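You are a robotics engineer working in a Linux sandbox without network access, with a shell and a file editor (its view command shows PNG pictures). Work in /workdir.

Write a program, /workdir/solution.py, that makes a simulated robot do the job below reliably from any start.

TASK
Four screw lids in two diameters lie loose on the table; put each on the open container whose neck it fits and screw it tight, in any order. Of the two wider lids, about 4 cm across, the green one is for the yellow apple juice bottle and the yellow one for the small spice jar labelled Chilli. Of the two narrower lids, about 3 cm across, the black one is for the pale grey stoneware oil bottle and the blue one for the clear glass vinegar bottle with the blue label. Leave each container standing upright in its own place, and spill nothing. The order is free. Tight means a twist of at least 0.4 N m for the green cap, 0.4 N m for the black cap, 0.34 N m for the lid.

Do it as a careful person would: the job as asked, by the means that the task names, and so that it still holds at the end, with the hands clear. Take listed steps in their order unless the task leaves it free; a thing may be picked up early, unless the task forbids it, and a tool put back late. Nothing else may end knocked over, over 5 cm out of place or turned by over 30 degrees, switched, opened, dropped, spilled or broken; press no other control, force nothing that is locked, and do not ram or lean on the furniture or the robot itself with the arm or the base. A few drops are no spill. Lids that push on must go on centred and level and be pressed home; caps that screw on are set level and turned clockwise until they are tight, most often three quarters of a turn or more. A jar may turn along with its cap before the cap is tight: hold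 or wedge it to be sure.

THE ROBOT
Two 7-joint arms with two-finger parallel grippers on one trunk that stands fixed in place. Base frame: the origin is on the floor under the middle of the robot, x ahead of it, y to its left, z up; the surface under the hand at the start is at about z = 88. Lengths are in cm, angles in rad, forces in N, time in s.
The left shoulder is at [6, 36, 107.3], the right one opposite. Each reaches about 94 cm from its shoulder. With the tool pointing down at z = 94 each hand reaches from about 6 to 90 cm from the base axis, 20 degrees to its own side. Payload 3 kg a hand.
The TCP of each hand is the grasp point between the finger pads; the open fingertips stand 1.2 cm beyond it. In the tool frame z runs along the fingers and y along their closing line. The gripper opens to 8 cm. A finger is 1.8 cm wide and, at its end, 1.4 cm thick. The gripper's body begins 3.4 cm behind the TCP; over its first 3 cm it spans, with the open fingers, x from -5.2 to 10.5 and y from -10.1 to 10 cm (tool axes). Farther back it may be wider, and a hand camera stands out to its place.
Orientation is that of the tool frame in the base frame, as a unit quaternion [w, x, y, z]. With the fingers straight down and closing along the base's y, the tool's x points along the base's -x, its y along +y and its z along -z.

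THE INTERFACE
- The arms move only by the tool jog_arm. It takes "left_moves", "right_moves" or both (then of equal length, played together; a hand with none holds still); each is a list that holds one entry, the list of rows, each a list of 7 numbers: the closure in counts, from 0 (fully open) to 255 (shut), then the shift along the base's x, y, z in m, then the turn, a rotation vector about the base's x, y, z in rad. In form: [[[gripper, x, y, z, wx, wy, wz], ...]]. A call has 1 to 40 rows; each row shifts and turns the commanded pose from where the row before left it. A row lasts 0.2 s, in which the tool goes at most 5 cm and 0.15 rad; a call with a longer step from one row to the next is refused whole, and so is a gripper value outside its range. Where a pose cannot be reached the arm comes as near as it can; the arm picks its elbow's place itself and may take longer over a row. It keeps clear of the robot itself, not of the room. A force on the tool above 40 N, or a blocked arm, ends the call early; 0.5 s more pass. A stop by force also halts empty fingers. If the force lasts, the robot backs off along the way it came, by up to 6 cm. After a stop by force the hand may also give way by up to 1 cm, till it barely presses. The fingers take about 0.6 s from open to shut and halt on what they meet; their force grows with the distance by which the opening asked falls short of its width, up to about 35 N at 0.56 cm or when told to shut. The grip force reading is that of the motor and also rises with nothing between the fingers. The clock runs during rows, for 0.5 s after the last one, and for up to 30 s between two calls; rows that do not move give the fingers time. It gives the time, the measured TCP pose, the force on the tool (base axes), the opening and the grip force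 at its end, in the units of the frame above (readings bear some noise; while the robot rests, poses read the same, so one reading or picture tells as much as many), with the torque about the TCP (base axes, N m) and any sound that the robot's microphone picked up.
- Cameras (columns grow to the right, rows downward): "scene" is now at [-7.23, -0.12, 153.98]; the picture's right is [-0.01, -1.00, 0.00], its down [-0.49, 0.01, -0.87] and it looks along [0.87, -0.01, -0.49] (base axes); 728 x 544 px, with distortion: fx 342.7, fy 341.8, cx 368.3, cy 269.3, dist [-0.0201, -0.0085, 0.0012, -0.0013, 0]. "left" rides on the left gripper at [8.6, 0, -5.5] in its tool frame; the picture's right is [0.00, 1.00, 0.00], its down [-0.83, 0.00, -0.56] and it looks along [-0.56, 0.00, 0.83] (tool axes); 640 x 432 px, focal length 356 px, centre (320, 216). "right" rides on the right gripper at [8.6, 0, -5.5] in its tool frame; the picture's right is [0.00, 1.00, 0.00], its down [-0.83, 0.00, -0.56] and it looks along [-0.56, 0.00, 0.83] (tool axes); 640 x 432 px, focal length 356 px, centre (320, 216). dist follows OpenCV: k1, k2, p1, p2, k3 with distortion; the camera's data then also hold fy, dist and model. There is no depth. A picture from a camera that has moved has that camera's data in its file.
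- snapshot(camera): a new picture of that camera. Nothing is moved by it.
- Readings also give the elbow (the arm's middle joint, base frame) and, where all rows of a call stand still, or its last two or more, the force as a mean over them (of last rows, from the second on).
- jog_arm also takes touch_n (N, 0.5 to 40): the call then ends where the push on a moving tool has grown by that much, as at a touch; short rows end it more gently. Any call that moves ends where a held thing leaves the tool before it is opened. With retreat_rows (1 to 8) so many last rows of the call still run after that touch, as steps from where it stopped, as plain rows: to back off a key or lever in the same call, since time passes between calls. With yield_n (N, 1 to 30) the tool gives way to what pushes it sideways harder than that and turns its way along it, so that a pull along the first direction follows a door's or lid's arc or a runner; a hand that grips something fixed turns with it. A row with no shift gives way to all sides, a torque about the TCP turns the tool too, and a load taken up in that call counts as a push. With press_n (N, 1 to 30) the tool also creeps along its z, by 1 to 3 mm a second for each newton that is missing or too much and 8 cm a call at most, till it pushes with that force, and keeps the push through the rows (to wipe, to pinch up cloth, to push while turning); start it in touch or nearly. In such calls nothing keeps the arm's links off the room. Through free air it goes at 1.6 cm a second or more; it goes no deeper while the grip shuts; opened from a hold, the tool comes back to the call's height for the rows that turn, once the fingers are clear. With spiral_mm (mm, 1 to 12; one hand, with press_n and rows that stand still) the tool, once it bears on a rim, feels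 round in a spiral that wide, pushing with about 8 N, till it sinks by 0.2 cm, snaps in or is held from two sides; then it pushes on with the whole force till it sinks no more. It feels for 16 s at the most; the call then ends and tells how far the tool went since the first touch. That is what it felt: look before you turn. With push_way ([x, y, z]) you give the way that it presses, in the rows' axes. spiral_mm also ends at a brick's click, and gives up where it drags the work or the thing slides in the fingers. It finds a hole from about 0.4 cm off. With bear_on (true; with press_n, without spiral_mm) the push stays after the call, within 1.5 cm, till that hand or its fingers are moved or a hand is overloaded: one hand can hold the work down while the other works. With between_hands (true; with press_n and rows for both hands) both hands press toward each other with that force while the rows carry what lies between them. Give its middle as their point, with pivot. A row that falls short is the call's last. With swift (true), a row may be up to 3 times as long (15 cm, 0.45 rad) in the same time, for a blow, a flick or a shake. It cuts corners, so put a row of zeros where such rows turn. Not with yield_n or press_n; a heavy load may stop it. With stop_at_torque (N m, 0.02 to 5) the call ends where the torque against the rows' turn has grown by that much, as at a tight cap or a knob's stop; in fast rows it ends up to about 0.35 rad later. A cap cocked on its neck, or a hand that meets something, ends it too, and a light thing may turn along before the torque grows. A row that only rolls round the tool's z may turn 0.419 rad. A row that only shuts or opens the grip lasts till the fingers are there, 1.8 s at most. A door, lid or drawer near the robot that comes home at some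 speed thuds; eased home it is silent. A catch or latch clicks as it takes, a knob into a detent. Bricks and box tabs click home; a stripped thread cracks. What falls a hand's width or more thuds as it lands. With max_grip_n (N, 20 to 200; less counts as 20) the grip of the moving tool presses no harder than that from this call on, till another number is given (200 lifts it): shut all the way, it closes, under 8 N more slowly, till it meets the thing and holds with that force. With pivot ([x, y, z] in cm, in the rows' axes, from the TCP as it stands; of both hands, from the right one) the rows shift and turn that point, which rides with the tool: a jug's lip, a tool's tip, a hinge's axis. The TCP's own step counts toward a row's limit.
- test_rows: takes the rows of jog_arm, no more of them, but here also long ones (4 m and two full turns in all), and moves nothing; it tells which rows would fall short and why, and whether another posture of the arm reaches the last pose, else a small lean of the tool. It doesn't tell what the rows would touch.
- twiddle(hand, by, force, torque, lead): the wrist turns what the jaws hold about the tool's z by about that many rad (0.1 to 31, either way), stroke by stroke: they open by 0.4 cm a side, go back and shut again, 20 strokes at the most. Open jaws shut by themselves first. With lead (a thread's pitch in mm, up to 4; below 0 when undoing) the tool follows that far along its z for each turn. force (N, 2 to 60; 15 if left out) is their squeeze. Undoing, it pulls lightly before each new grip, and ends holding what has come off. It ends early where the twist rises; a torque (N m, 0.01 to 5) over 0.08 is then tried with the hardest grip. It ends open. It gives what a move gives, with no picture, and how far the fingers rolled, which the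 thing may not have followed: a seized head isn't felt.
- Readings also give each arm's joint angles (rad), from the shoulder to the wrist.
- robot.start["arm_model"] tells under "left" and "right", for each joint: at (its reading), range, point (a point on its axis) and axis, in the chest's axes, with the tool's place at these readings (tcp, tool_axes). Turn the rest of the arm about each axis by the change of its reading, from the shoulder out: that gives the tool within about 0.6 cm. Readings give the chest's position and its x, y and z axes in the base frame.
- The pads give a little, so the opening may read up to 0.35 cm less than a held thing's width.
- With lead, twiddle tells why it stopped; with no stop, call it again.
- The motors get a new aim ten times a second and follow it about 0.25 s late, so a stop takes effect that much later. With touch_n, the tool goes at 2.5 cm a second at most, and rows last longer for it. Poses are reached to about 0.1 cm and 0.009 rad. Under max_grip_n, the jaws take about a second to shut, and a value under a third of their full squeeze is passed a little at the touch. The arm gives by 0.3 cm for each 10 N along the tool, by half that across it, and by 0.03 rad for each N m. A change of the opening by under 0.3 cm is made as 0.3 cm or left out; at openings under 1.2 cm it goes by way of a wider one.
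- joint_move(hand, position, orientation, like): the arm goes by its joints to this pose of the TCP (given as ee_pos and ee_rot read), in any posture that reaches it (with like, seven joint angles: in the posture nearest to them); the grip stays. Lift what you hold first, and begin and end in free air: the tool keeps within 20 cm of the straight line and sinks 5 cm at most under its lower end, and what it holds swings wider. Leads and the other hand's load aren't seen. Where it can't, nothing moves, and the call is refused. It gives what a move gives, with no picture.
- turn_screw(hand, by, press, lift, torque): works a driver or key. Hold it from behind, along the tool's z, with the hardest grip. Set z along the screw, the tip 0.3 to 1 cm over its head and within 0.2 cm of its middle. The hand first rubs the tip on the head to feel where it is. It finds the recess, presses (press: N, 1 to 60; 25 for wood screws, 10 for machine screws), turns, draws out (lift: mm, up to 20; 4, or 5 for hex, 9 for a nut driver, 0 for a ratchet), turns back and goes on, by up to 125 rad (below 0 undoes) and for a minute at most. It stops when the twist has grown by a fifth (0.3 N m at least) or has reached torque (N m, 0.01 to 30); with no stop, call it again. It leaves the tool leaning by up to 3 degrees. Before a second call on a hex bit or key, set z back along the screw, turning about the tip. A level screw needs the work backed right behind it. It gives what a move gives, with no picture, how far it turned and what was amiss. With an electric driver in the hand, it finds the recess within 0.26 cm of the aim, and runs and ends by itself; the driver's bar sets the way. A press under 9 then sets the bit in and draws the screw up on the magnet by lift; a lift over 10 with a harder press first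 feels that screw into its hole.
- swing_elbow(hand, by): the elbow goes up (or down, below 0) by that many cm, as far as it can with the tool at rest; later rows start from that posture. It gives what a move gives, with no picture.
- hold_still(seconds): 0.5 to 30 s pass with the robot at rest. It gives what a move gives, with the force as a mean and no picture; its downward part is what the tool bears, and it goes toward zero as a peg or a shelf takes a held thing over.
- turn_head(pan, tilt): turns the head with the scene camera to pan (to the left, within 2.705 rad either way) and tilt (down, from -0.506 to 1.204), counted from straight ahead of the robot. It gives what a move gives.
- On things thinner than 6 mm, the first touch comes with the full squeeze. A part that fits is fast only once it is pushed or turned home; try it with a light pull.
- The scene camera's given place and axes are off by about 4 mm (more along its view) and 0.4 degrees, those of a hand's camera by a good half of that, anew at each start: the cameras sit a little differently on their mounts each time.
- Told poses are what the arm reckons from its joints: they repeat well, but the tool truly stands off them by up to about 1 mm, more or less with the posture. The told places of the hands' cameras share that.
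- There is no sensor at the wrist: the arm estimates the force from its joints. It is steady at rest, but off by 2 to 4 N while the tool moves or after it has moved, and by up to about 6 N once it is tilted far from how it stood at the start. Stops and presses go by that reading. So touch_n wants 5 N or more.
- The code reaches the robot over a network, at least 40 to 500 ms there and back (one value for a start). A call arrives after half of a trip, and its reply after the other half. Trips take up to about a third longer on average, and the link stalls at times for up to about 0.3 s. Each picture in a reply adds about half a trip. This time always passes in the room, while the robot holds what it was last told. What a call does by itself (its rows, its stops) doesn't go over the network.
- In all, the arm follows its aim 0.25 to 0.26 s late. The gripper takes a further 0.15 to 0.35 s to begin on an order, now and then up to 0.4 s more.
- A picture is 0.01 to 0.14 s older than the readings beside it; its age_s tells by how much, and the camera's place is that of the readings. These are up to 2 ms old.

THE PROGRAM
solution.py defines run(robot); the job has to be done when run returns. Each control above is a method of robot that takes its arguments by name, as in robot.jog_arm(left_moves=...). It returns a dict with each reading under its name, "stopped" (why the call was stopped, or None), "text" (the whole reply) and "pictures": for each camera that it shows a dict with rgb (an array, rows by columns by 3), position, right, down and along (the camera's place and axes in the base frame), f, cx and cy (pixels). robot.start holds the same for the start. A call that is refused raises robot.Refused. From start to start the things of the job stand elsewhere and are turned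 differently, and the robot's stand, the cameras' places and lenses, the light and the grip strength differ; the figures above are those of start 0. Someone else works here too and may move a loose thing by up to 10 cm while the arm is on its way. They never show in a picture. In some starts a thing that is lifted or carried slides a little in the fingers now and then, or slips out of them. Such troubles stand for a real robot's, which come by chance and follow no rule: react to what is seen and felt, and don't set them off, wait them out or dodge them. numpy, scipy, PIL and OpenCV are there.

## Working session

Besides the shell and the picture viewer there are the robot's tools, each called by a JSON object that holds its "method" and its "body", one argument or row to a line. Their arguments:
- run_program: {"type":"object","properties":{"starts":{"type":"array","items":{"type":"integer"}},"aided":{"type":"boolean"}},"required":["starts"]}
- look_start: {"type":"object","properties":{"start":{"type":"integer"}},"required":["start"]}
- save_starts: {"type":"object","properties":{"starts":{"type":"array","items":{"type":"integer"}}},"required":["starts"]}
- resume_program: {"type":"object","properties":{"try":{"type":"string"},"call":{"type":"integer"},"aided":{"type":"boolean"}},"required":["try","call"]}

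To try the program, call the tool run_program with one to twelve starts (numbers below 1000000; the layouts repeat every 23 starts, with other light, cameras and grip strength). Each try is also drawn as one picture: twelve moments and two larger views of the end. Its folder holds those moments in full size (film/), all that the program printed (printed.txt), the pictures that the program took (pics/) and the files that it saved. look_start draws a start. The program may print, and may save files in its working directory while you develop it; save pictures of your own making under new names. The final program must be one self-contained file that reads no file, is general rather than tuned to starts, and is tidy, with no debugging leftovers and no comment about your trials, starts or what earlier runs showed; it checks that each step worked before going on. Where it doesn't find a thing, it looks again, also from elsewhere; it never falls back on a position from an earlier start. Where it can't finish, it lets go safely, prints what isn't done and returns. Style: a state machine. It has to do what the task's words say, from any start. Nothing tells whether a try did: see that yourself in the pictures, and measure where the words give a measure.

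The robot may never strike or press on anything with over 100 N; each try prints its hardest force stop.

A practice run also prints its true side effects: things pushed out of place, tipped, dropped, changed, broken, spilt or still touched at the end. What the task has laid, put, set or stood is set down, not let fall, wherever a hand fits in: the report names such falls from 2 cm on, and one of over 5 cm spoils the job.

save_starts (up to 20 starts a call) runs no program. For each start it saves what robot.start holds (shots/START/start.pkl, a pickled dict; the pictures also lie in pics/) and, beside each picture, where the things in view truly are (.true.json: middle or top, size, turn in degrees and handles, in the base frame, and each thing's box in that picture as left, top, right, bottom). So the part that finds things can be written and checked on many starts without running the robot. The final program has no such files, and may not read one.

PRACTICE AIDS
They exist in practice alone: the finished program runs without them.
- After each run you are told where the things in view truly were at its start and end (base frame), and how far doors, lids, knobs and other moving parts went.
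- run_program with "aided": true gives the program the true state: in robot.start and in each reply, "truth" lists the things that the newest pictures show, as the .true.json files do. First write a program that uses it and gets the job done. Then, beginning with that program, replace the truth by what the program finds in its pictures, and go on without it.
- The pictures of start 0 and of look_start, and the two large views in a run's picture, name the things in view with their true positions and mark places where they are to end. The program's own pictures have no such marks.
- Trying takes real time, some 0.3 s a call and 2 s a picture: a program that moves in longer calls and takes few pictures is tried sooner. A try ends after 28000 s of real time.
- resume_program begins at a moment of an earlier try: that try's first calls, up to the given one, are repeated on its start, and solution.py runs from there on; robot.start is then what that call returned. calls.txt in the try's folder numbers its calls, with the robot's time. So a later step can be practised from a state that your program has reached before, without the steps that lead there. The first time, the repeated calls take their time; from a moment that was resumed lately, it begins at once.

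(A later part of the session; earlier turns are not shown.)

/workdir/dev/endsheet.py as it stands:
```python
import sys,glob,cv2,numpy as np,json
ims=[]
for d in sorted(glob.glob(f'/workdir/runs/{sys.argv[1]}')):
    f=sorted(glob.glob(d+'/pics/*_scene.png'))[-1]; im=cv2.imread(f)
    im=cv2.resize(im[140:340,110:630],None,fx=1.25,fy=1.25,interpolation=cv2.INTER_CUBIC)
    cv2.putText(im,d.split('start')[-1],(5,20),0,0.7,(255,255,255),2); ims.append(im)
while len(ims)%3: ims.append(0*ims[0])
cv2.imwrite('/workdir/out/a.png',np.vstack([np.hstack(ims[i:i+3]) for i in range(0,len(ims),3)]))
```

View /workdir/out/a.png

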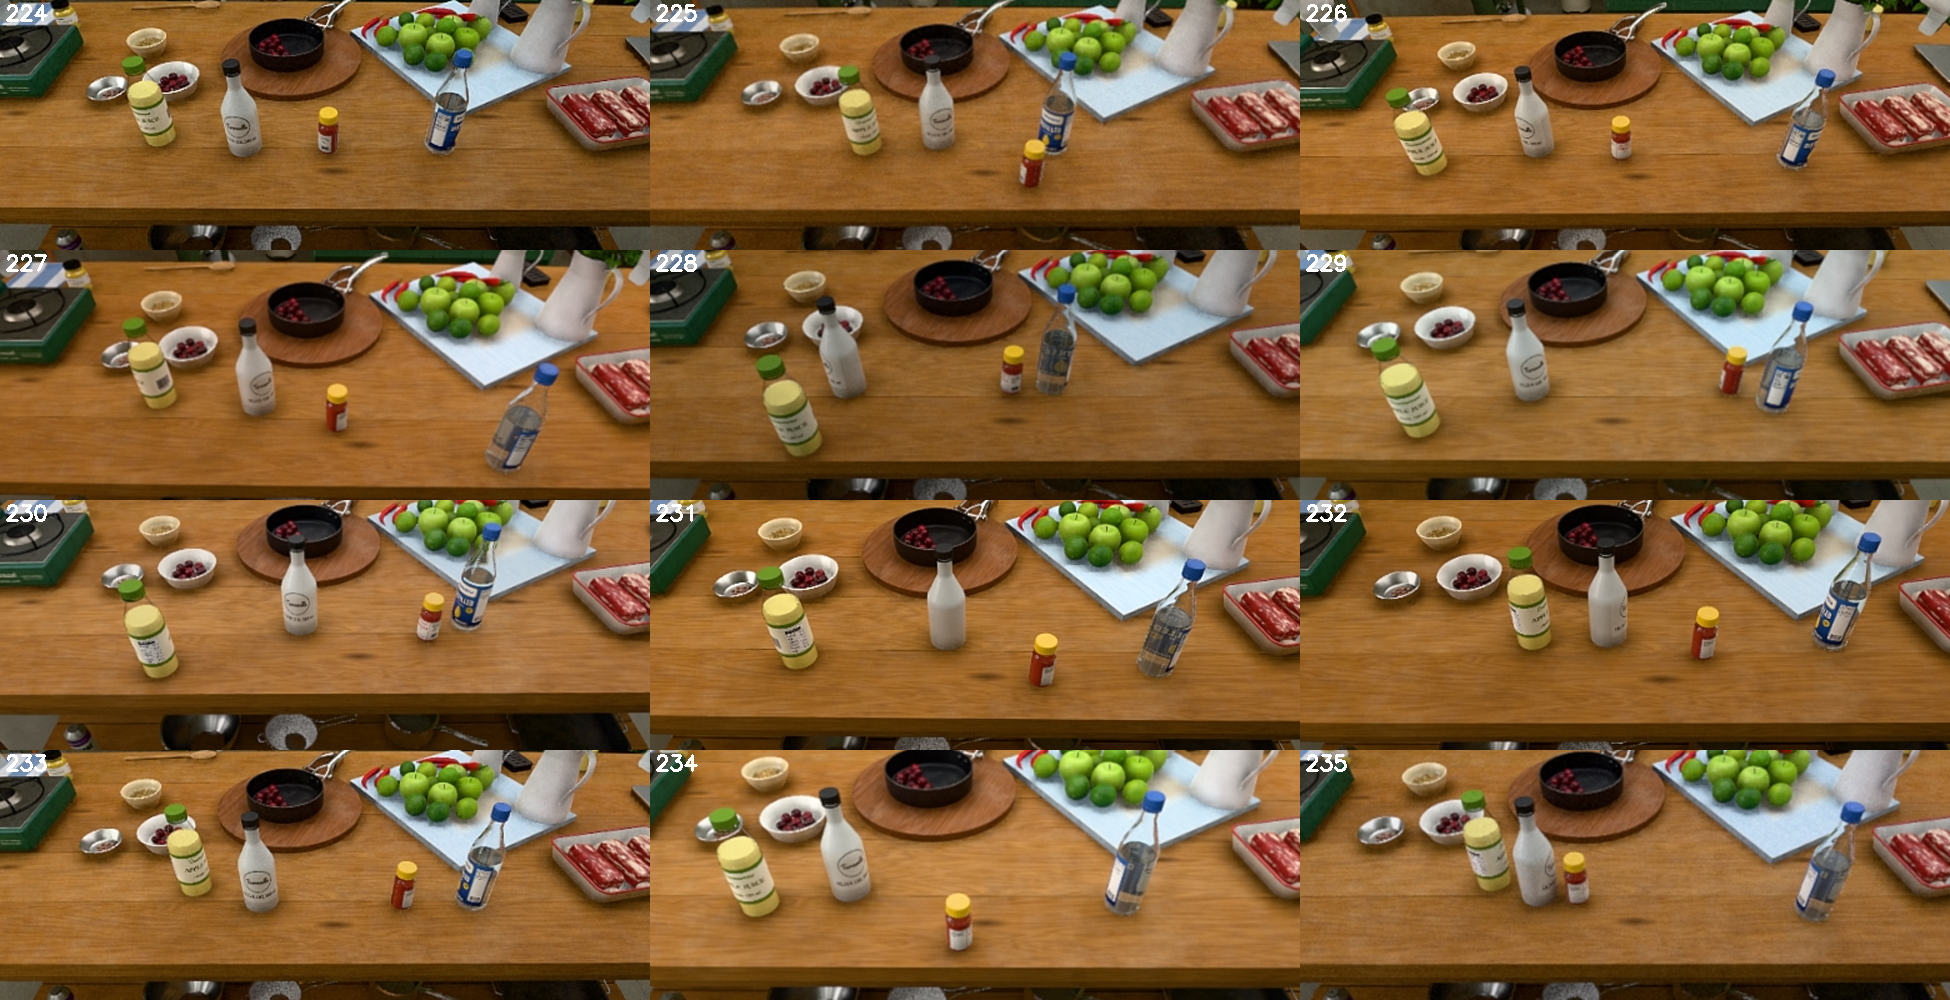

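{"method": "run_program", "body": {
  "starts": [236,237,238,239,240,241,242,243,244,245,246,247]
}}

```text
start 236: the program ran to its end; ended at 760 s after 319 calls; force stops 0; side effects: none; picture: runs/035_start236/film.png
truly, at the start (base frame, cm): apple juice bottle middle [45.0, 30.8, 97.9], turned -178.0 degrees; stoneware oil bottle middle [60.8, -8.5, 98.6], turned 92.0 degrees; condiment bottle middle [59.1, -27.4, 99.6], turned -164.0 degrees; spice jar middle [50.8, -1.3, 93.0], turned -49.0 degrees; green cap middle [50.0, 20.0, 88.8], turned -90.0 degrees; black cap middle [50.0, 5.0, 88.8], turned -90.0 degrees; lid middle [50.0, -23.0, 88.9], turned -90.0 degrees; lid middle [50.0, -9.0, 88.9], turned -90.0 degrees
truly, at the end (base frame, cm): apple juice bottle middle [44.9, 30.7, 97.9], turned 178.0 degrees; stoneware oil bottle middle [61.0, -8.9, 98.6], turned 93.0 degrees; condiment bottle middle [59.0, -27.4, 99.6], turned -171.0 degrees; spice jar middle [50.8, -1.1, 93.0], turned -50.0 degrees; green cap middle [44.9, 30.7, 107.3], turned 29.0 degrees; lid middle [59.0, -27.4, 110.7], turned -177.0 degrees; black cap middle [61.0, -8.9, 108.9], turned -55.0 degrees

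start 237: the program ran to its end; ended at 660 s after 311 calls; force stops 0; side effects: none; picture: runs/035_start237/film.png
truly, at the start (base frame, cm): apple juice bottle middle [50.2, 17.3, 97.9], turned -87.0 degrees; stoneware oil bottle middle [59.0, 10.0, 98.6], turned -90.0 degrees; condiment bottle middle [46.6, -26.6, 99.6], turned -3.0 degrees; spice jar middle [52.1, -1.7, 93.0], turned 123.0 degrees; green cap middle [45.0, 25.0, 88.8], turned -90.0 degrees; black cap middle [45.0, 10.0, 88.8], turned -90.0 degrees; lid middle [45.0, -18.0, 88.9], turned -90.0 degrees; lid middle [45.0, -4.0, 88.9], turned -90.0 degrees
truly, at the end (base frame, cm): apple juice bottle middle [50.3, 17.4, 97.9], turned -90.0 degrees; stoneware oil bottle middle [59.0, 9.8, 98.6], turned -89.0 degrees; condiment bottle middle [46.6, -26.6, 99.6], turned -3.0 degrees; spice jar middle [51.4, -2.3, 93.0], turned 124.0 degrees; lid middle [46.6, -26.6, 110.7], turned -36.0 degrees; green cap middle [50.3, 17.4, 107.3], turned 38.0 degrees; black cap middle [59.0, 9.8, 108.9], turned 7.0 degrees

start 238: the program ran to its end; ended at 563 s after 264 calls; force stops 0; side effects: none; picture: runs/035_start238/film.png
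truly, at the start (base frame, cm): apple juice bottle middle [46.2, 46.2, 97.9], turned -85.0 degrees; stoneware oil bottle middle [61.2, 16.1, 98.6], turned 159.0 degrees; condiment bottle middle [60.8, -33.4, 99.6], turned -83.0 degrees; spice jar middle [56.3, -7.4, 93.0], turned -105.0 degrees; green cap middle [50.0, 30.0, 88.8], turned -90.0 degrees; black cap middle [50.0, 15.0, 88.8], turned -90.0 degrees
truly, at the end (base frame, cm): apple juice bottle middle [46.2, 46.2, 97.9], turned -85.0 degrees; stoneware oil bottle middle [61.2, 16.2, 98.6], turned 158.0 degrees; condiment bottle middle [60.8, -33.4, 99.6], turned -83.0 degrees; spice jar middle [56.3, -7.3, 93.0], turned -106.0 degrees; green cap middle [46.2, 46.2, 107.3], turned -47.0 degrees; lid middle [60.8, -33.4, 110.7], turned 177.0 degrees; black cap middle [61.2, 16.2, 108.8], turned -20.0 degrees

start 239: the program ran to its end; ended at 808 s after 363 calls; force stops 0; side effects: none; picture: runs/035_start239/film.png
truly, at the start (base frame, cm): apple juice bottle middle [39.8, 17.5, 97.9], turned -15.0 degrees; stoneware oil bottle middle [54.0, 28.2, 98.6], turned -48.0 degrees; condiment bottle middle [49.0, -35.0, 99.6], turned 77.0 degrees; spice jar middle [52.4, 15.8, 93.0], turned -157.0 degrees; green cap middle [45.0, 25.0, 88.8], turned -90.0 degrees; red cherry middle [71.1, 36.7, 89.6], turned -149.0 degrees; red cherry middle [70.5, 39.3, 89.6], turned 160.0 degrees; red cherry middle [73.4, 35.4, 89.6], turned -90.0 degrees; red cherry middle [73.5, 38.4, 89.6], turned -100.0 degrees; red cherry middle [72.3, 41.3, 89.6], turned 110.0 degrees; white cherry bowl middle [73.5, 38.5, 90.1], turned -90.0 degrees; red cherry middle [75.8, 36.6, 89.6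], turned -41.0 degrees; red cherry middle [74.9, 41.0, 89.6], turned 55.0 degrees; red cherry middle [76.8, 39.3, 89.6], turned 11.0 degrees; black cap middle [45.0, 10.0, 88.8], turned -90.0 degrees
truly, at the end (base frame, cm): apple juice bottle middle [39.6, 16.7, 97.9], turned -15.0 degrees; stoneware oil bottle middle [54.3, 28.1, 98.6], turned -48.0 degrees; condiment bottle middle [49.0, -35.0, 99.6], turned 76.0 degrees; spice jar middle [52.7, 15.7, 93.0], turned -158.0 degrees; lid middle [49.0, -35.0, 110.7], turned 97.0 degrees; black cap middle [54.3, 28.1, 108.9], turned -16.0 degrees; green cap middle [39.6, 16.7, 107.4], turned -44.0 degrees; lid middle [52.7, 15.7, 97.4], turned -179.0 degrees

start 240: the program ran to its end; ended at 737 s after 293 calls; force stops 0; side effects: none; picture: runs/035_start240/film.png
truly, at the start (base frame, cm): apple juice bottle middle [50.4, 38.0, 97.9], turned -120.0 degrees; stoneware oil bottle middle [58.9, 16.7, 98.6], turned 31.0 degrees; condiment bottle middle [60.4, -27.4, 99.6], turned 177.0 degrees; spice jar middle [51.6, -15.4, 93.0], turned 13.0 degrees; lid middle [50.0, -23.0, 88.9], turned -90.0 degrees; lid middle [50.0, -9.0, 88.9], turned -90.0 degrees; green cap middle [50.0, 20.0, 88.8], turned -90.0 degrees; red cherry middle [76.1, 31.7, 89.6], turned -149.0 degrees; red cherry middle [78.4, 30.4, 89.6], turned -90.0 degrees; red cherry middle [75.5, 34.3, 89.6], turned 160.0 degrees; red cherry middle [78.5, 33.4, 89.6], turned -100.0 degrees; white cherry bowl middle [78.5, 33.5, 90.1], turned -90.0 degrees; red cherry middle [80.8, 31.6, 89.6], turned -41.0 degrees; red cherry middle [77.3, 36.3, 89.6], turned 110.0 degrees; red cherry middle [79.9, 36.0, 89.6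], turned 55.0 degrees; red cherry middle [81.8, 34.3, 89.6], turned 11.0 degrees
truly, at the end (base frame, cm): apple juice bottle middle [50.4, 38.0, 97.9], turned -121.0 degrees; stoneware oil bottle middle [59.1, 16.6, 98.6], turned 25.0 degrees; condiment bottle middle [60.5, -27.7, 99.6], turned 177.0 degrees; spice jar middle [51.6, -15.5, 93.0], turned 9.0 degrees; green cap middle [50.4, 38.0, 107.4], turned -104.0 degrees; lid middle [60.5, -27.7, 110.7], turned 144.0 degrees; black cap middle [59.1, 16.6, 108.9], turned 75.0 degrees; lid middle [51.6, -15.5, 97.4], turned -112.0 degrees

start 241: the program ran to its end; ended at 662 s after 279 calls; force stops 0; side effects: none; picture: runs/035_start241/film.png
truly, at the start (base frame, cm): apple juice bottle middle [44.3, 39.6, 97.9], turned 101.0 degrees; stoneware oil bottle middle [55.8, 17.3, 98.6], turned 137.0 degrees; condiment bottle middle [52.4, -3.6, 99.6], turned 10.0 degrees; spice jar middle [51.6, -22.1, 93.0], turned -49.0 degrees; lid middle [45.0, -13.0, 88.9], turned -90.0 degrees; lid middle [45.0, 1.0, 88.9], turned -90.0 degrees; black cap middle [45.0, 15.0, 88.8], turned -90.0 degrees; green cap middle [45.0, 30.0, 88.8], turned -90.0 degrees
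truly, at the end (base frame, cm): apple juice bottle middle [44.3, 39.6, 97.9], turned 101.0 degrees; stoneware oil bottle middle [55.8, 17.4, 98.6], turned 138.0 degrees; condiment bottle middle [52.4, -3.4, 99.6], turned 11.0 degrees; spice jar middle [51.7, -22.3, 93.0], turned -49.0 degrees; green cap middle [44.3, 39.6, 107.3], turned -122.0 degrees; black cap middle [55.8, 17.4, 108.8], turned 79.0 degrees; lid middle [51.7, -22.3, 97.4], turned -75.0 degrees; lid middle [52.4, -3.4, 110.7], turned -126.0 degrees

start 242: the program ran to its end; ended at 618 s after 274 calls; force stops 0; side effects: none; picture: runs/035_start242/film.png
truly, at the start (base frame, cm): apple juice bottle middle [57.5, 38.5, 97.9], turned -156.0 degrees; stoneware oil bottle middle [61.8, 22.1, 98.6], turned -95.0 degrees; condiment bottle middle [58.0, -39.4, 99.6], turned 14.0 degrees; spice jar middle [60.0, -11.2, 93.0], turned 48.0 degrees
truly, at the end (base frame, cm): apple juice bottle middle [57.5, 38.5, 97.9], turned -157.0 degrees; stoneware oil bottle middle [61.9, 22.1, 98.6], turned -94.0 degrees; condiment bottle middle [58.1, -39.6, 99.6], turned 6.0 degrees; spice jar middle [61.5, -11.9, 93.0], turned 23.0 degrees; lid middle [58.1, -39.6, 110.7], turned 58.0 degrees; green cap middle [57.5, 38.5, 107.4], turned -100.0 degrees; black cap middle [61.9, 22.1, 108.9], turned -84.0 degrees

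start 243: the program ran to its end; ended at 570 s after 261 calls; force stops 0; side effects: none; picture: runs/035_start243/film.png
truly, at the start (base frame, cm): apple juice bottle middle [46.7, 41.2, 97.9], turned 175.0 degrees; stoneware oil bottle middle [56.2, 15.7, 98.6], turned 21.0 degrees; condiment bottle middle [40.2, -30.2, 99.6], turned -14.0 degrees; spice jar middle [51.6, -2.6, 93.0], turned 117.0 degrees; green cap middle [45.0, 25.0, 88.8], turned -90.0 degrees; black cap middle [45.0, 10.0, 88.8], turned -90.0 degrees; lid middle [45.0, -4.0, 88.9], turned -90.0 degrees
truly, at the end (base frame, cm): apple juice bottle middle [46.7, 41.2, 97.9], turned 175.0 degrees; stoneware oil bottle middle [56.2, 15.7, 98.6], turned 21.0 degrees; condiment bottle middle [40.2, -30.2, 99.6], turned -14.0 degrees; spice jar middle [51.7, -2.7, 93.0], turned 113.0 degrees; lid middle [40.2, -30.2, 110.7], turned -30.0 degrees; green cap middle [46.7, 41.2, 107.3], turned -86.0 degrees; black cap middle [56.2, 15.7, 108.9], turned -176.0 degrees

start 244: the program ran to its end; ended at 980 s after 447 calls; force stops 0; side effects: none; picture: runs/035_start244/film.png
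truly, at the start (base frame, cm): apple juice bottle middle [59.6, 33.1, 97.9], turned 143.0 degrees; stoneware oil bottle middle [54.9, 12.3, 98.6], turned 74.0 degrees; condiment bottle middle [63.1, -21.6, 99.6], turned -35.0 degrees; spice jar middle [56.4, -1.1, 93.0], turned -94.0 degrees; green cap middle [55.0, 20.0, 88.8], turned -90.0 degrees; black cap middle [55.0, 5.0, 88.8], turned -90.0 degrees
truly, at the end (base frame, cm): apple juice bottle middle [59.3, 32.9, 97.9], turned 142.0 degrees; stoneware oil bottle middle [54.9, 12.2, 98.6], turned 74.0 degrees; condiment bottle middle [63.1, -21.7, 99.6], turned -33.0 degrees; spice jar middle [56.6, -1.1, 93.0], turned -93.0 degrees; green cap middle [59.3, 32.9, 107.4], turned -88.0 degrees; lid middle [63.1, -21.7, 110.7], turned -152.0 degrees; black cap middle [54.9, 12.2, 108.9], turned 96.0 degrees
SEAT: the blue lid did not sink onto the neck
FETCH: the yellow lid is no longer where it was

start 245: the program ran to its end; ended at 625 s after 284 calls; force stops 0; side effects: none; picture: runs/035_start245/film.png
truly, at the start (base frame, cm): apple juice bottle middle [64.9, 34.0, 97.9], turned 124.0 degrees; stoneware oil bottle middle [62.1, 6.1, 98.6], turned -3.0 degrees; condiment bottle middle [62.0, -35.5, 99.6], turned 48.0 degrees; spice jar middle [63.9, -13.5, 93.0], turned 50.0 degrees; lid middle [55.0, -18.0, 88.9], turned -90.0 degrees; lid middle [55.0, -4.0, 88.9], turned -90.0 degrees
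truly, at the end (base frame, cm): apple juice bottle middle [64.9, 33.9, 97.9], turned 124.0 degrees; stoneware oil bottle middle [62.4, 6.3, 98.6], turned -2.0 degrees; condiment bottle middle [62.0, -35.6, 99.6], turned 48.0 degrees; spice jar middle [63.9, -13.6, 93.0], turned 81.0 degrees; lid middle [62.0, -35.6, 110.7], turned 106.0 degrees; green cap middle [64.9, 33.9, 107.3], turned -116.0 degrees

start 246: the program ran to its end; ended at 747 s after 334 calls; force stops 0; side effects: none; picture: runs/035_start246/film.png
truly, at the start (base frame, cm): apple juice bottle middle [46.1, 44.1, 97.9], turned 157.0 degrees; stoneware oil bottle middle [56.5, 23.1, 98.6], turned -92.0 degrees; condiment bottle middle [55.4, -33.0, 99.6], turned -124.0 degrees; spice jar middle [44.6, 16.2, 93.0], turned 90.0 degrees; green cap middle [50.0, 30.0, 88.8], turned -90.0 degrees; lid middle [50.0, -13.0, 88.9], turned -90.0 degrees; lid middle [50.0, 1.0, 88.9], turned -90.0 degrees; black cap middle [50.0, 15.0, 88.8], turned -90.0 degrees
truly, at the end (base frame, cm): apple juice bottle middle [46.2, 44.3, 97.9], turned 155.0 degrees; stoneware oil bottle middle [56.5, 23.1, 98.6], turned -93.0 degrees; condiment bottle middle [55.5, -33.2, 99.6], turned -129.0 degrees; spice jar middle [44.8, 16.0, 93.0], turned 93.0 degrees; green cap middle [46.2, 44.3, 107.4], turned -67.0 degrees; lid middle [55.5, -33.2, 110.7], turned 95.0 degrees; black cap middle [56.5, 23.1, 108.9], turned -158.0 degrees; lid middle [44.8, 16.0, 97.4], turned 80.0 degrees

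start 247: the program ran to its end; ended at 575 s after 252 calls; force stops 0; side effects: none; picture: runs/035_start247/film.png
truly, at the start (base frame, cm): apple juice bottle middle [60.2, 36.8, 97.9], turned -117.0 degrees; stoneware oil bottle middle [57.1, 17.0, 98.6], turned -92.0 degrees; condiment bottle middle [57.8, -26.0, 99.6], turned -33.0 degrees; spice jar middle [57.4, 0.6, 93.0], turned 147.0 degrees; lid middle [50.0, -18.0, 88.9], turned -90.0 degrees; green cap middle [50.0, 25.0, 88.8], turned -90.0 degrees; red cherry middle [75.5, 39.3, 89.6], turned 160.0 degrees; red cherry middle [76.1, 36.7, 89.6], turned -149.0 degrees; red cherry middle [77.3, 41.3, 89.6], turned 110.0 degrees; red cherry middle [78.4, 35.4, 89.6], turned -90.0 degrees; red cherry middle [78.5, 38.4, 89.6], turned -100.0 degrees; white cherry bowl middle [78.5, 38.5, 90.1], turned -90.0 degrees; lid middle [50.0, -4.0, 88.9], turned -90.0 degrees; red cherry middle [79.9, 41.0, 89.6], turned 55.0 degrees; red cherry middle [80.8, 36.6, 89.6], turned -41.0 degrees
truly, at the end (base frame, cm): apple juice bottle middle [60.2, 36.8, 97.9], turned -117.0 degrees; stoneware oil bottle middle [57.2, 17.0, 98.6], turned -95.0 degrees; condiment bottle middle [57.4, -26.5, 99.6], turned -29.0 degrees; spice jar middle [57.3, 0.5, 93.0], turned 139.0 degrees; lid middle [57.4, -26.5, 110.7], turned -172.0 degrees; green cap middle [60.2, 36.8, 107.4], turned -111.0 degrees; black cap middle [57.2, 17.0, 108.9], turned 105.0 degrees
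```

```bash
cd /workdir/dev; python3 endsheet.py '035*'; ls ../runs/035_start244/pics/*.png | xargs -n1 basename | tr '\n' ' '
```

```text
000_left.png 000_right.png 000_scene.png 007_scene.png 008_left.png 009_right.png 016_right.png 031_left.png 040_right.png 057_scene.png 058_left.png 059_right.png 071_scene.png 072_left.png 073_right.png 080_right.png 093_left.png 101_right.png 145_scene.png 146_left.png 147_right.png 153_left.png 165_scene.png 166_left.png 167_right.png 173_right.png 185_scene.png 186_left.png 187_right.png 193_left.png 197_scene.png 198_left.png 199_right.png 204_left.png 217_right.png 225_left.png 267_scene.png 268_left.png 269_right.png 274_left.png 286_scene.png 287_left.png 288_right.png 293_right.png 305_left.png 311_right.png 352_scene.png 353_left.png 354_right.png 359_left.png 372_scene.png 373_left.png 374_right.png 379_left.png 391_right.png 398_left.png 438_scene.png 439_left.png 440_right.png 445_left.png 456_scene.png 457_left.png 458_right.png 463_left.png 474_scene.png 475_left.png 476_right.png 481_right.png 492_scene.png 493_left.png 494_right.png 
```

View /workdir/out/a.png

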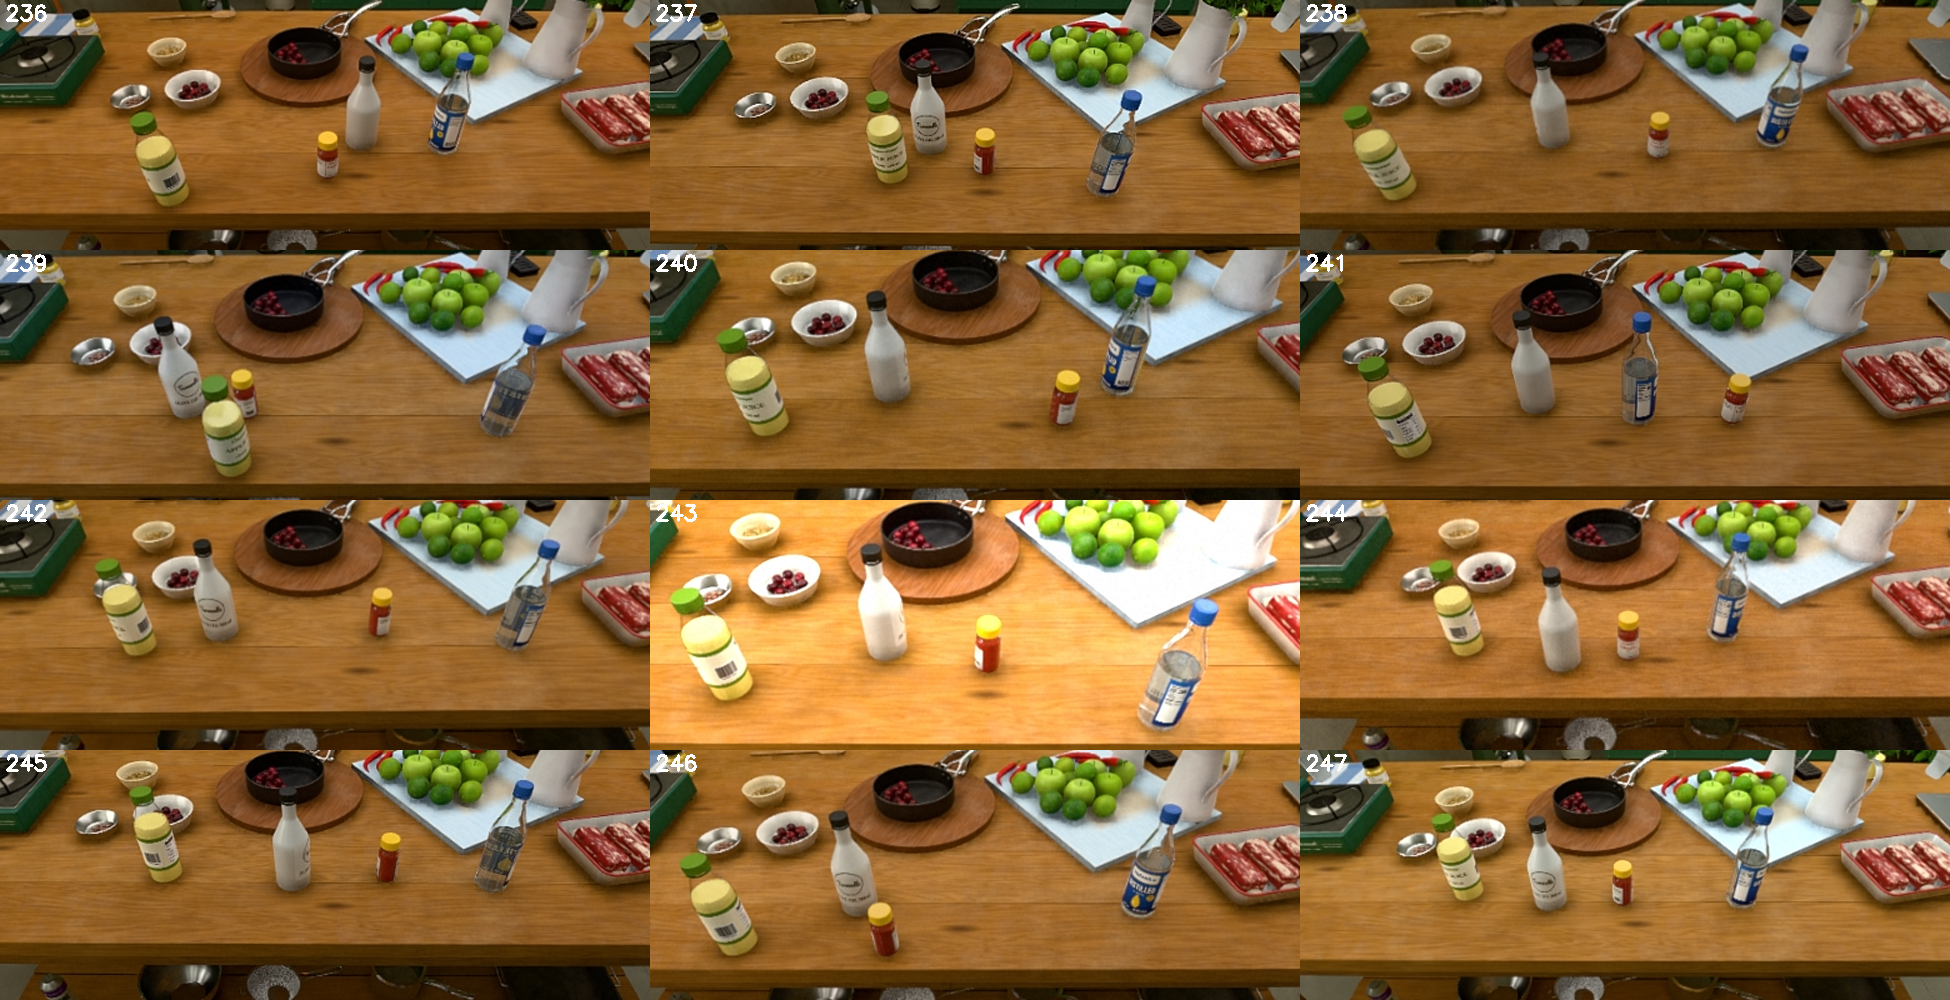

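```bash
cd /workdir/dev; python3 - <<'EOF'
import cv2,numpy as np
d='/workdir/runs/035_start244/pics/'
names=['016_right','031_left','040_right','057_scene','071_scene','080_right','186_left','193_left','198_left']
ims=[]
for n in names:
    im=cv2.resize(cv2.imread(d+n+'.png'),(640,432)); cv2.putText(im,n,(5,20),0,0.7,(255,255,255),2); ims.append(im)
cv2.imwrite('/workdir/out/a.png',np.vstack([np.hstack(ims[i:i+3]) for i in range(0,9,3)]))
EOF
sed -n 28,52p ../runs/035_start244/calls.txt
```

```text
28 61.6 s joint_move
29 64.2 s joint_move
30 65.8 s jog_arm
31 65.9 s snapshot
32 67.5 s jog_arm
33 68.9 s jog_arm
34 71.5 s jog_arm
35 88.5 s jog_arm
36 90.3 s jog_arm
37 92.9 s joint_move
38 95.2 s joint_move
39 96.8 s jog_arm
40 99.2 s jog_arm
41 103.6 s jog_arm
42 105.9 s joint_move
43 108.2 s joint_move
44 108.3 s snapshot
45 108.5 s snapshot
46 108.7 s snapshot
47 114.7 s joint_move
48 116.2 s joint_move
49 123.8 s jog_arm
50 126.4 s jog_arm
51 128.0 s jog_arm
52 132.8 s jog_arm
```

View /workdir/out/a.png

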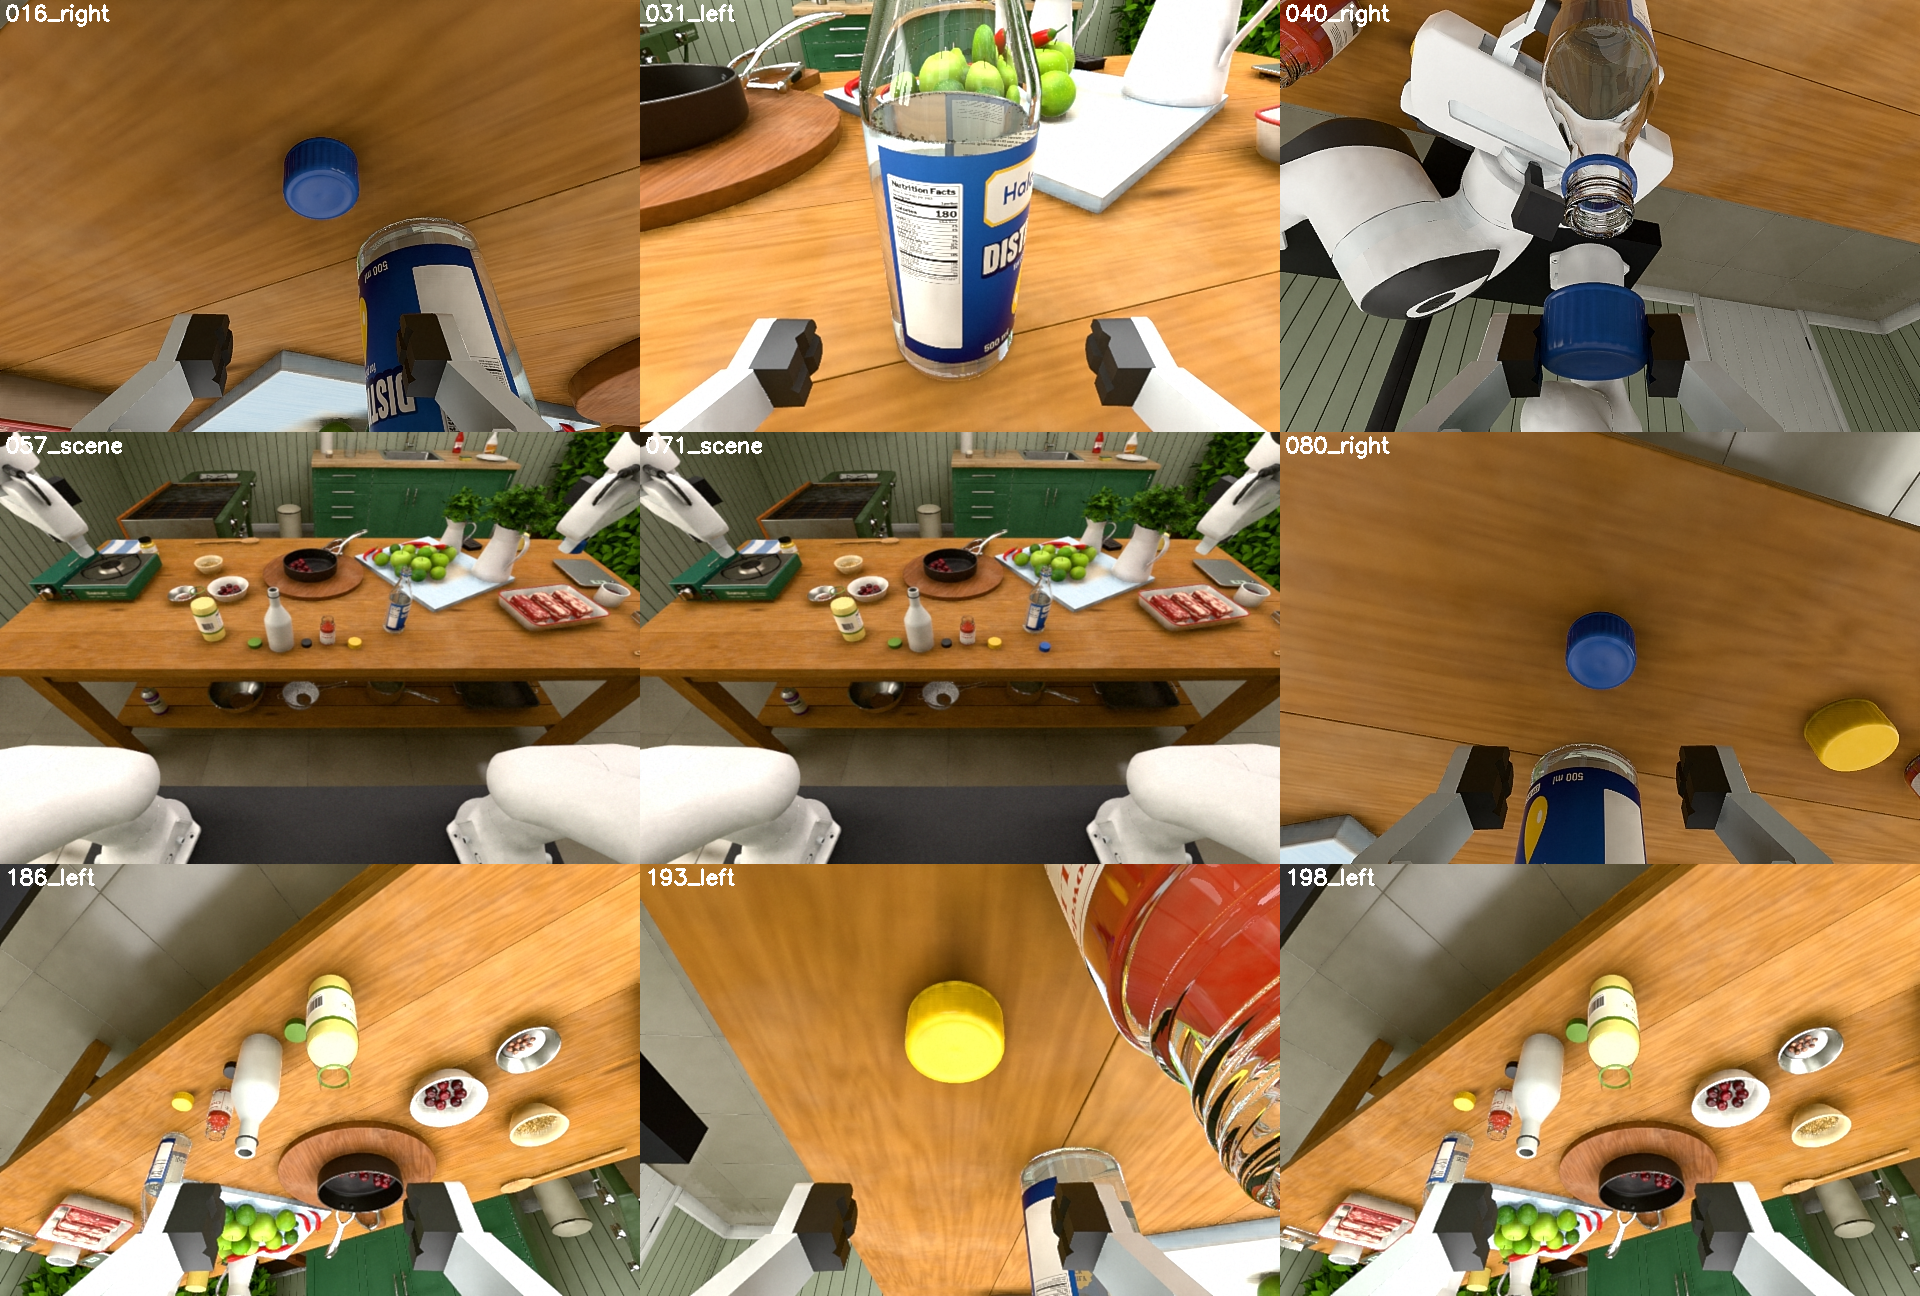

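```bash
cd /workdir/dev; cp aided2_sol.py ../solution.py; cat > t45.py <<'EOF'
import glob,cv2,numpy as np
R={}
for f in glob.glob('/workdir/runs/*/pics/000_*.png')+glob.glob('/workdir/shots/*/pics/000_*.png'):
    st=f.split('/')[-3].split('start')[-1]; cam=f.split('_')[-1][:-4]
    if (st,cam) in R: continue
    h,s,v=cv2.split(cv2.cvtColor(cv2.GaussianBlur(cv2.imread(f).astype(np.float32)/255,(0,0),1),cv2.COLOR_BGR2HSV))
    w=(abs(h-32)<10)&(s>0.4)
    R[st,cam]=(np.percentile(v[w],60),np.median(h[w]),np.median(s[w]),(v>0.98).mean())
a=sorted(R.items(),key=lambda x:-x[1][0]); print(len(a))
for k,v in a[:16]+a[-8:]: print(k,np.round(v,2))
print(np.percentile([v for k,v in a],[0,5,25,50,75,95,100],axis=0).round(2))
EOF
python3 t45.py
```

```text
369
('243', 'scene') [ 0.95 34.14  0.71  0.27]
('244', 'left') [ 0.93 31.95  0.67  0.16]
('202', 'right') [ 0.81 30.24  0.7   0.08]
('204', 'left') [7.900e-01 3.375e+01 6.800e-01 3.000e-02]
('1', 'right') [ 0.78 31.66  0.65  0.06]
('18', 'left') [7.700e-01 3.127e+01 6.500e-01 3.000e-02]
('212', 'left') [7.700e-01 3.079e+01 7.200e-01 2.000e-02]
('24', 'scene') [ 0.76 30.8   0.68  0.06]
('219', 'left') [7.500e-01 3.123e+01 6.300e-01 2.000e-02]
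('234', 'left') [7.500e-01 3.092e+01 6.400e-01 2.000e-02]
('118', 'right') [ 0.75 30.09  0.67  0.04]
('206', 'left') [7.500e-01 3.081e+01 7.100e-01 3.000e-02]
('27', 'right') [ 0.74 30.2   0.68  0.04]
('130', 'right') [ 0.74 28.69  0.71  0.04]
('218', 'right') [ 0.74 32.79  0.67  0.06]
('33', 'left') [7.400e-01 3.038e+01 6.400e-01 2.000e-02]
('37', 'scene') [ 0.48 31.2   0.75  0.  ]
('105', 'scene') [ 0.48 32.53  0.77  0.  ]
('131', 'scene') [ 0.48 32.62  0.75  0.  ]
('117', 'scene') [ 0.47 30.85  0.78  0.  ]
('13', 'scene') [ 0.47 31.9   0.73  0.  ]
('236', 'left') [ 0.45 32.71  0.78  0.  ]
('119', 'scene') [ 0.45 33.58  0.76  0.  ]
('217', 'right') [ 0.44 31.37  0.73  0.  ]
[[4.400e-01 2.820e+01 5.900e-01 0.000e+00]
 [5.000e-01 2.964e+01 6.400e-01 0.000e+00]
 [5.500e-01 3.079e+01 6.800e-01 0.000e+00]
 [6.000e-01 3.163e+01 7.100e-01 0.000e+00]
 [6.600e-01 3.244e+01 7.300e-01 1.000e-02]
 [7.300e-01 3.364e+01 7.600e-01 4.000e-02]
 [9.500e-01 3.638e+01 7.900e-01 2.700e-01]]
```

{"method": "run_program", "body": {
  "starts": [244,245,242,243],
  "aided": true
}}

```text
start 244: the program ran to its end; ended at 1000 s after 460 calls; force stops 0; side effects: none; picture: runs/036_start244/film.png
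truly, at the start (base frame, cm): apple juice bottle middle [59.6, 33.1, 97.9], turned 143.0 degrees; stoneware oil bottle middle [54.9, 12.3, 98.6], turned 74.0 degrees; condiment bottle middle [63.1, -21.6, 99.6], turned -35.0 degrees; spice jar middle [56.4, -1.1, 93.0], turned -94.0 degrees; green cap middle [55.0, 20.0, 88.8], turned -90.0 degrees; black cap middle [55.0, 5.0, 88.8], turned -90.0 degrees
truly, at the end (base frame, cm): apple juice bottle middle [59.1, 32.8, 97.9], turned 142.0 degrees; stoneware oil bottle middle [55.1, 11.9, 98.6], turned 74.0 degrees; condiment bottle middle [63.0, -21.5, 99.6], turned -35.0 degrees; spice jar middle [56.7, -1.1, 93.0], turned -95.0 degrees; green cap middle [59.1, 32.8, 107.4], turned -87.0 degrees; lid middle [63.0, -21.5, 110.7], turned -134.0 degrees; black cap middle [55.1, 11.9, 108.9], turned 83.0 degrees
FETCH: the yellow lid is no longer where it was
FETCH: the yellow lid is no longer where it was
FETCH: the yellow lid is no longer where it was
FETCH: the yellow lid is no longer where it was
FETCH: the yellow lid is no longer where it was

start 245: the program ran to its end; ended at 605 s after 284 calls; force stops 0; side effects: none; picture: runs/036_start245/film.png
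truly, at the start (base frame, cm): apple juice bottle middle [64.9, 34.0, 97.9], turned 124.0 degrees; stoneware oil bottle middle [62.1, 6.1, 98.6], turned -3.0 degrees; condiment bottle middle [62.0, -35.5, 99.6], turned 48.0 degrees; spice jar middle [63.9, -13.5, 93.0], turned 50.0 degrees; lid middle [55.0, -18.0, 88.9], turned -90.0 degrees; lid middle [55.0, -4.0, 88.9], turned -90.0 degrees
truly, at the end (base frame, cm): apple juice bottle middle [64.9, 33.9, 97.9], turned 124.0 degrees; stoneware oil bottle middle [62.2, 6.1, 98.6], turned -3.0 degrees; condiment bottle middle [62.2, -34.9, 99.6], turned 47.0 degrees; spice jar middle [63.9, -13.5, 93.0], turned 49.0 degrees; lid middle [62.2, -34.9, 110.7], turned 105.0 degrees; green cap middle [64.9, 33.9, 107.4], turned -116.0 degrees

start 242: the program ran to its end; ended at 627 s after 264 calls; force stops 0; side effects: none; picture: runs/036_start242/film.png
truly, at the start (base frame, cm): apple juice bottle middle [57.5, 38.5, 97.9], turned -156.0 degrees; stoneware oil bottle middle [61.8, 22.1, 98.6], turned -95.0 degrees; condiment bottle middle [58.0, -39.4, 99.6], turned 14.0 degrees; spice jar middle [60.0, -11.2, 93.0], turned 48.0 degrees
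truly, at the end (base frame, cm): apple juice bottle middle [57.6, 38.5, 97.9], turned -156.0 degrees; stoneware oil bottle middle [61.8, 22.2, 98.6], turned -94.0 degrees; condiment bottle middle [58.0, -39.4, 99.6], turned 14.0 degrees; spice jar middle [60.0, -11.3, 93.0], turned 38.0 degrees; lid middle [58.0, -39.4, 110.7], turned 174.0 degrees; green cap middle [57.6, 38.5, 107.3], turned -108.0 degrees; black cap middle [61.8, 22.2, 108.9], turned -85.0 degrees

start 243: the program ran to its end; ended at 593 s after 264 calls; force stops 0; side effects: none; picture: runs/036_start243/film.png
truly, at the start (base frame, cm): apple juice bottle middle [46.7, 41.2, 97.9], turned 175.0 degrees; stoneware oil bottle middle [56.2, 15.7, 98.6], turned 21.0 degrees; condiment bottle middle [40.2, -30.2, 99.6], turned -14.0 degrees; spice jar middle [51.6, -2.6, 93.0], turned 117.0 degrees; green cap middle [45.0, 25.0, 88.8], turned -90.0 degrees; black cap middle [45.0, 10.0, 88.8], turned -90.0 degrees; lid middle [45.0, -4.0, 88.9], turned -90.0 degrees
truly, at the end (base frame, cm): apple juice bottle middle [46.7, 41.2, 97.9], turned 174.0 degrees; stoneware oil bottle middle [56.2, 15.8, 98.6], turned 21.0 degrees; condiment bottle middle [40.2, -30.3, 99.6], turned -15.0 degrees; spice jar middle [51.7, -2.6, 93.0], turned 110.0 degrees; lid middle [40.2, -30.3, 110.7], turned -80.0 degrees; green cap middle [46.7, 41.2, 107.3], turned -89.0 degrees; black cap middle [56.2, 15.8, 108.8], turned 115.0 degrees
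aim spice [-0.32  0.   -0.09] 6
```

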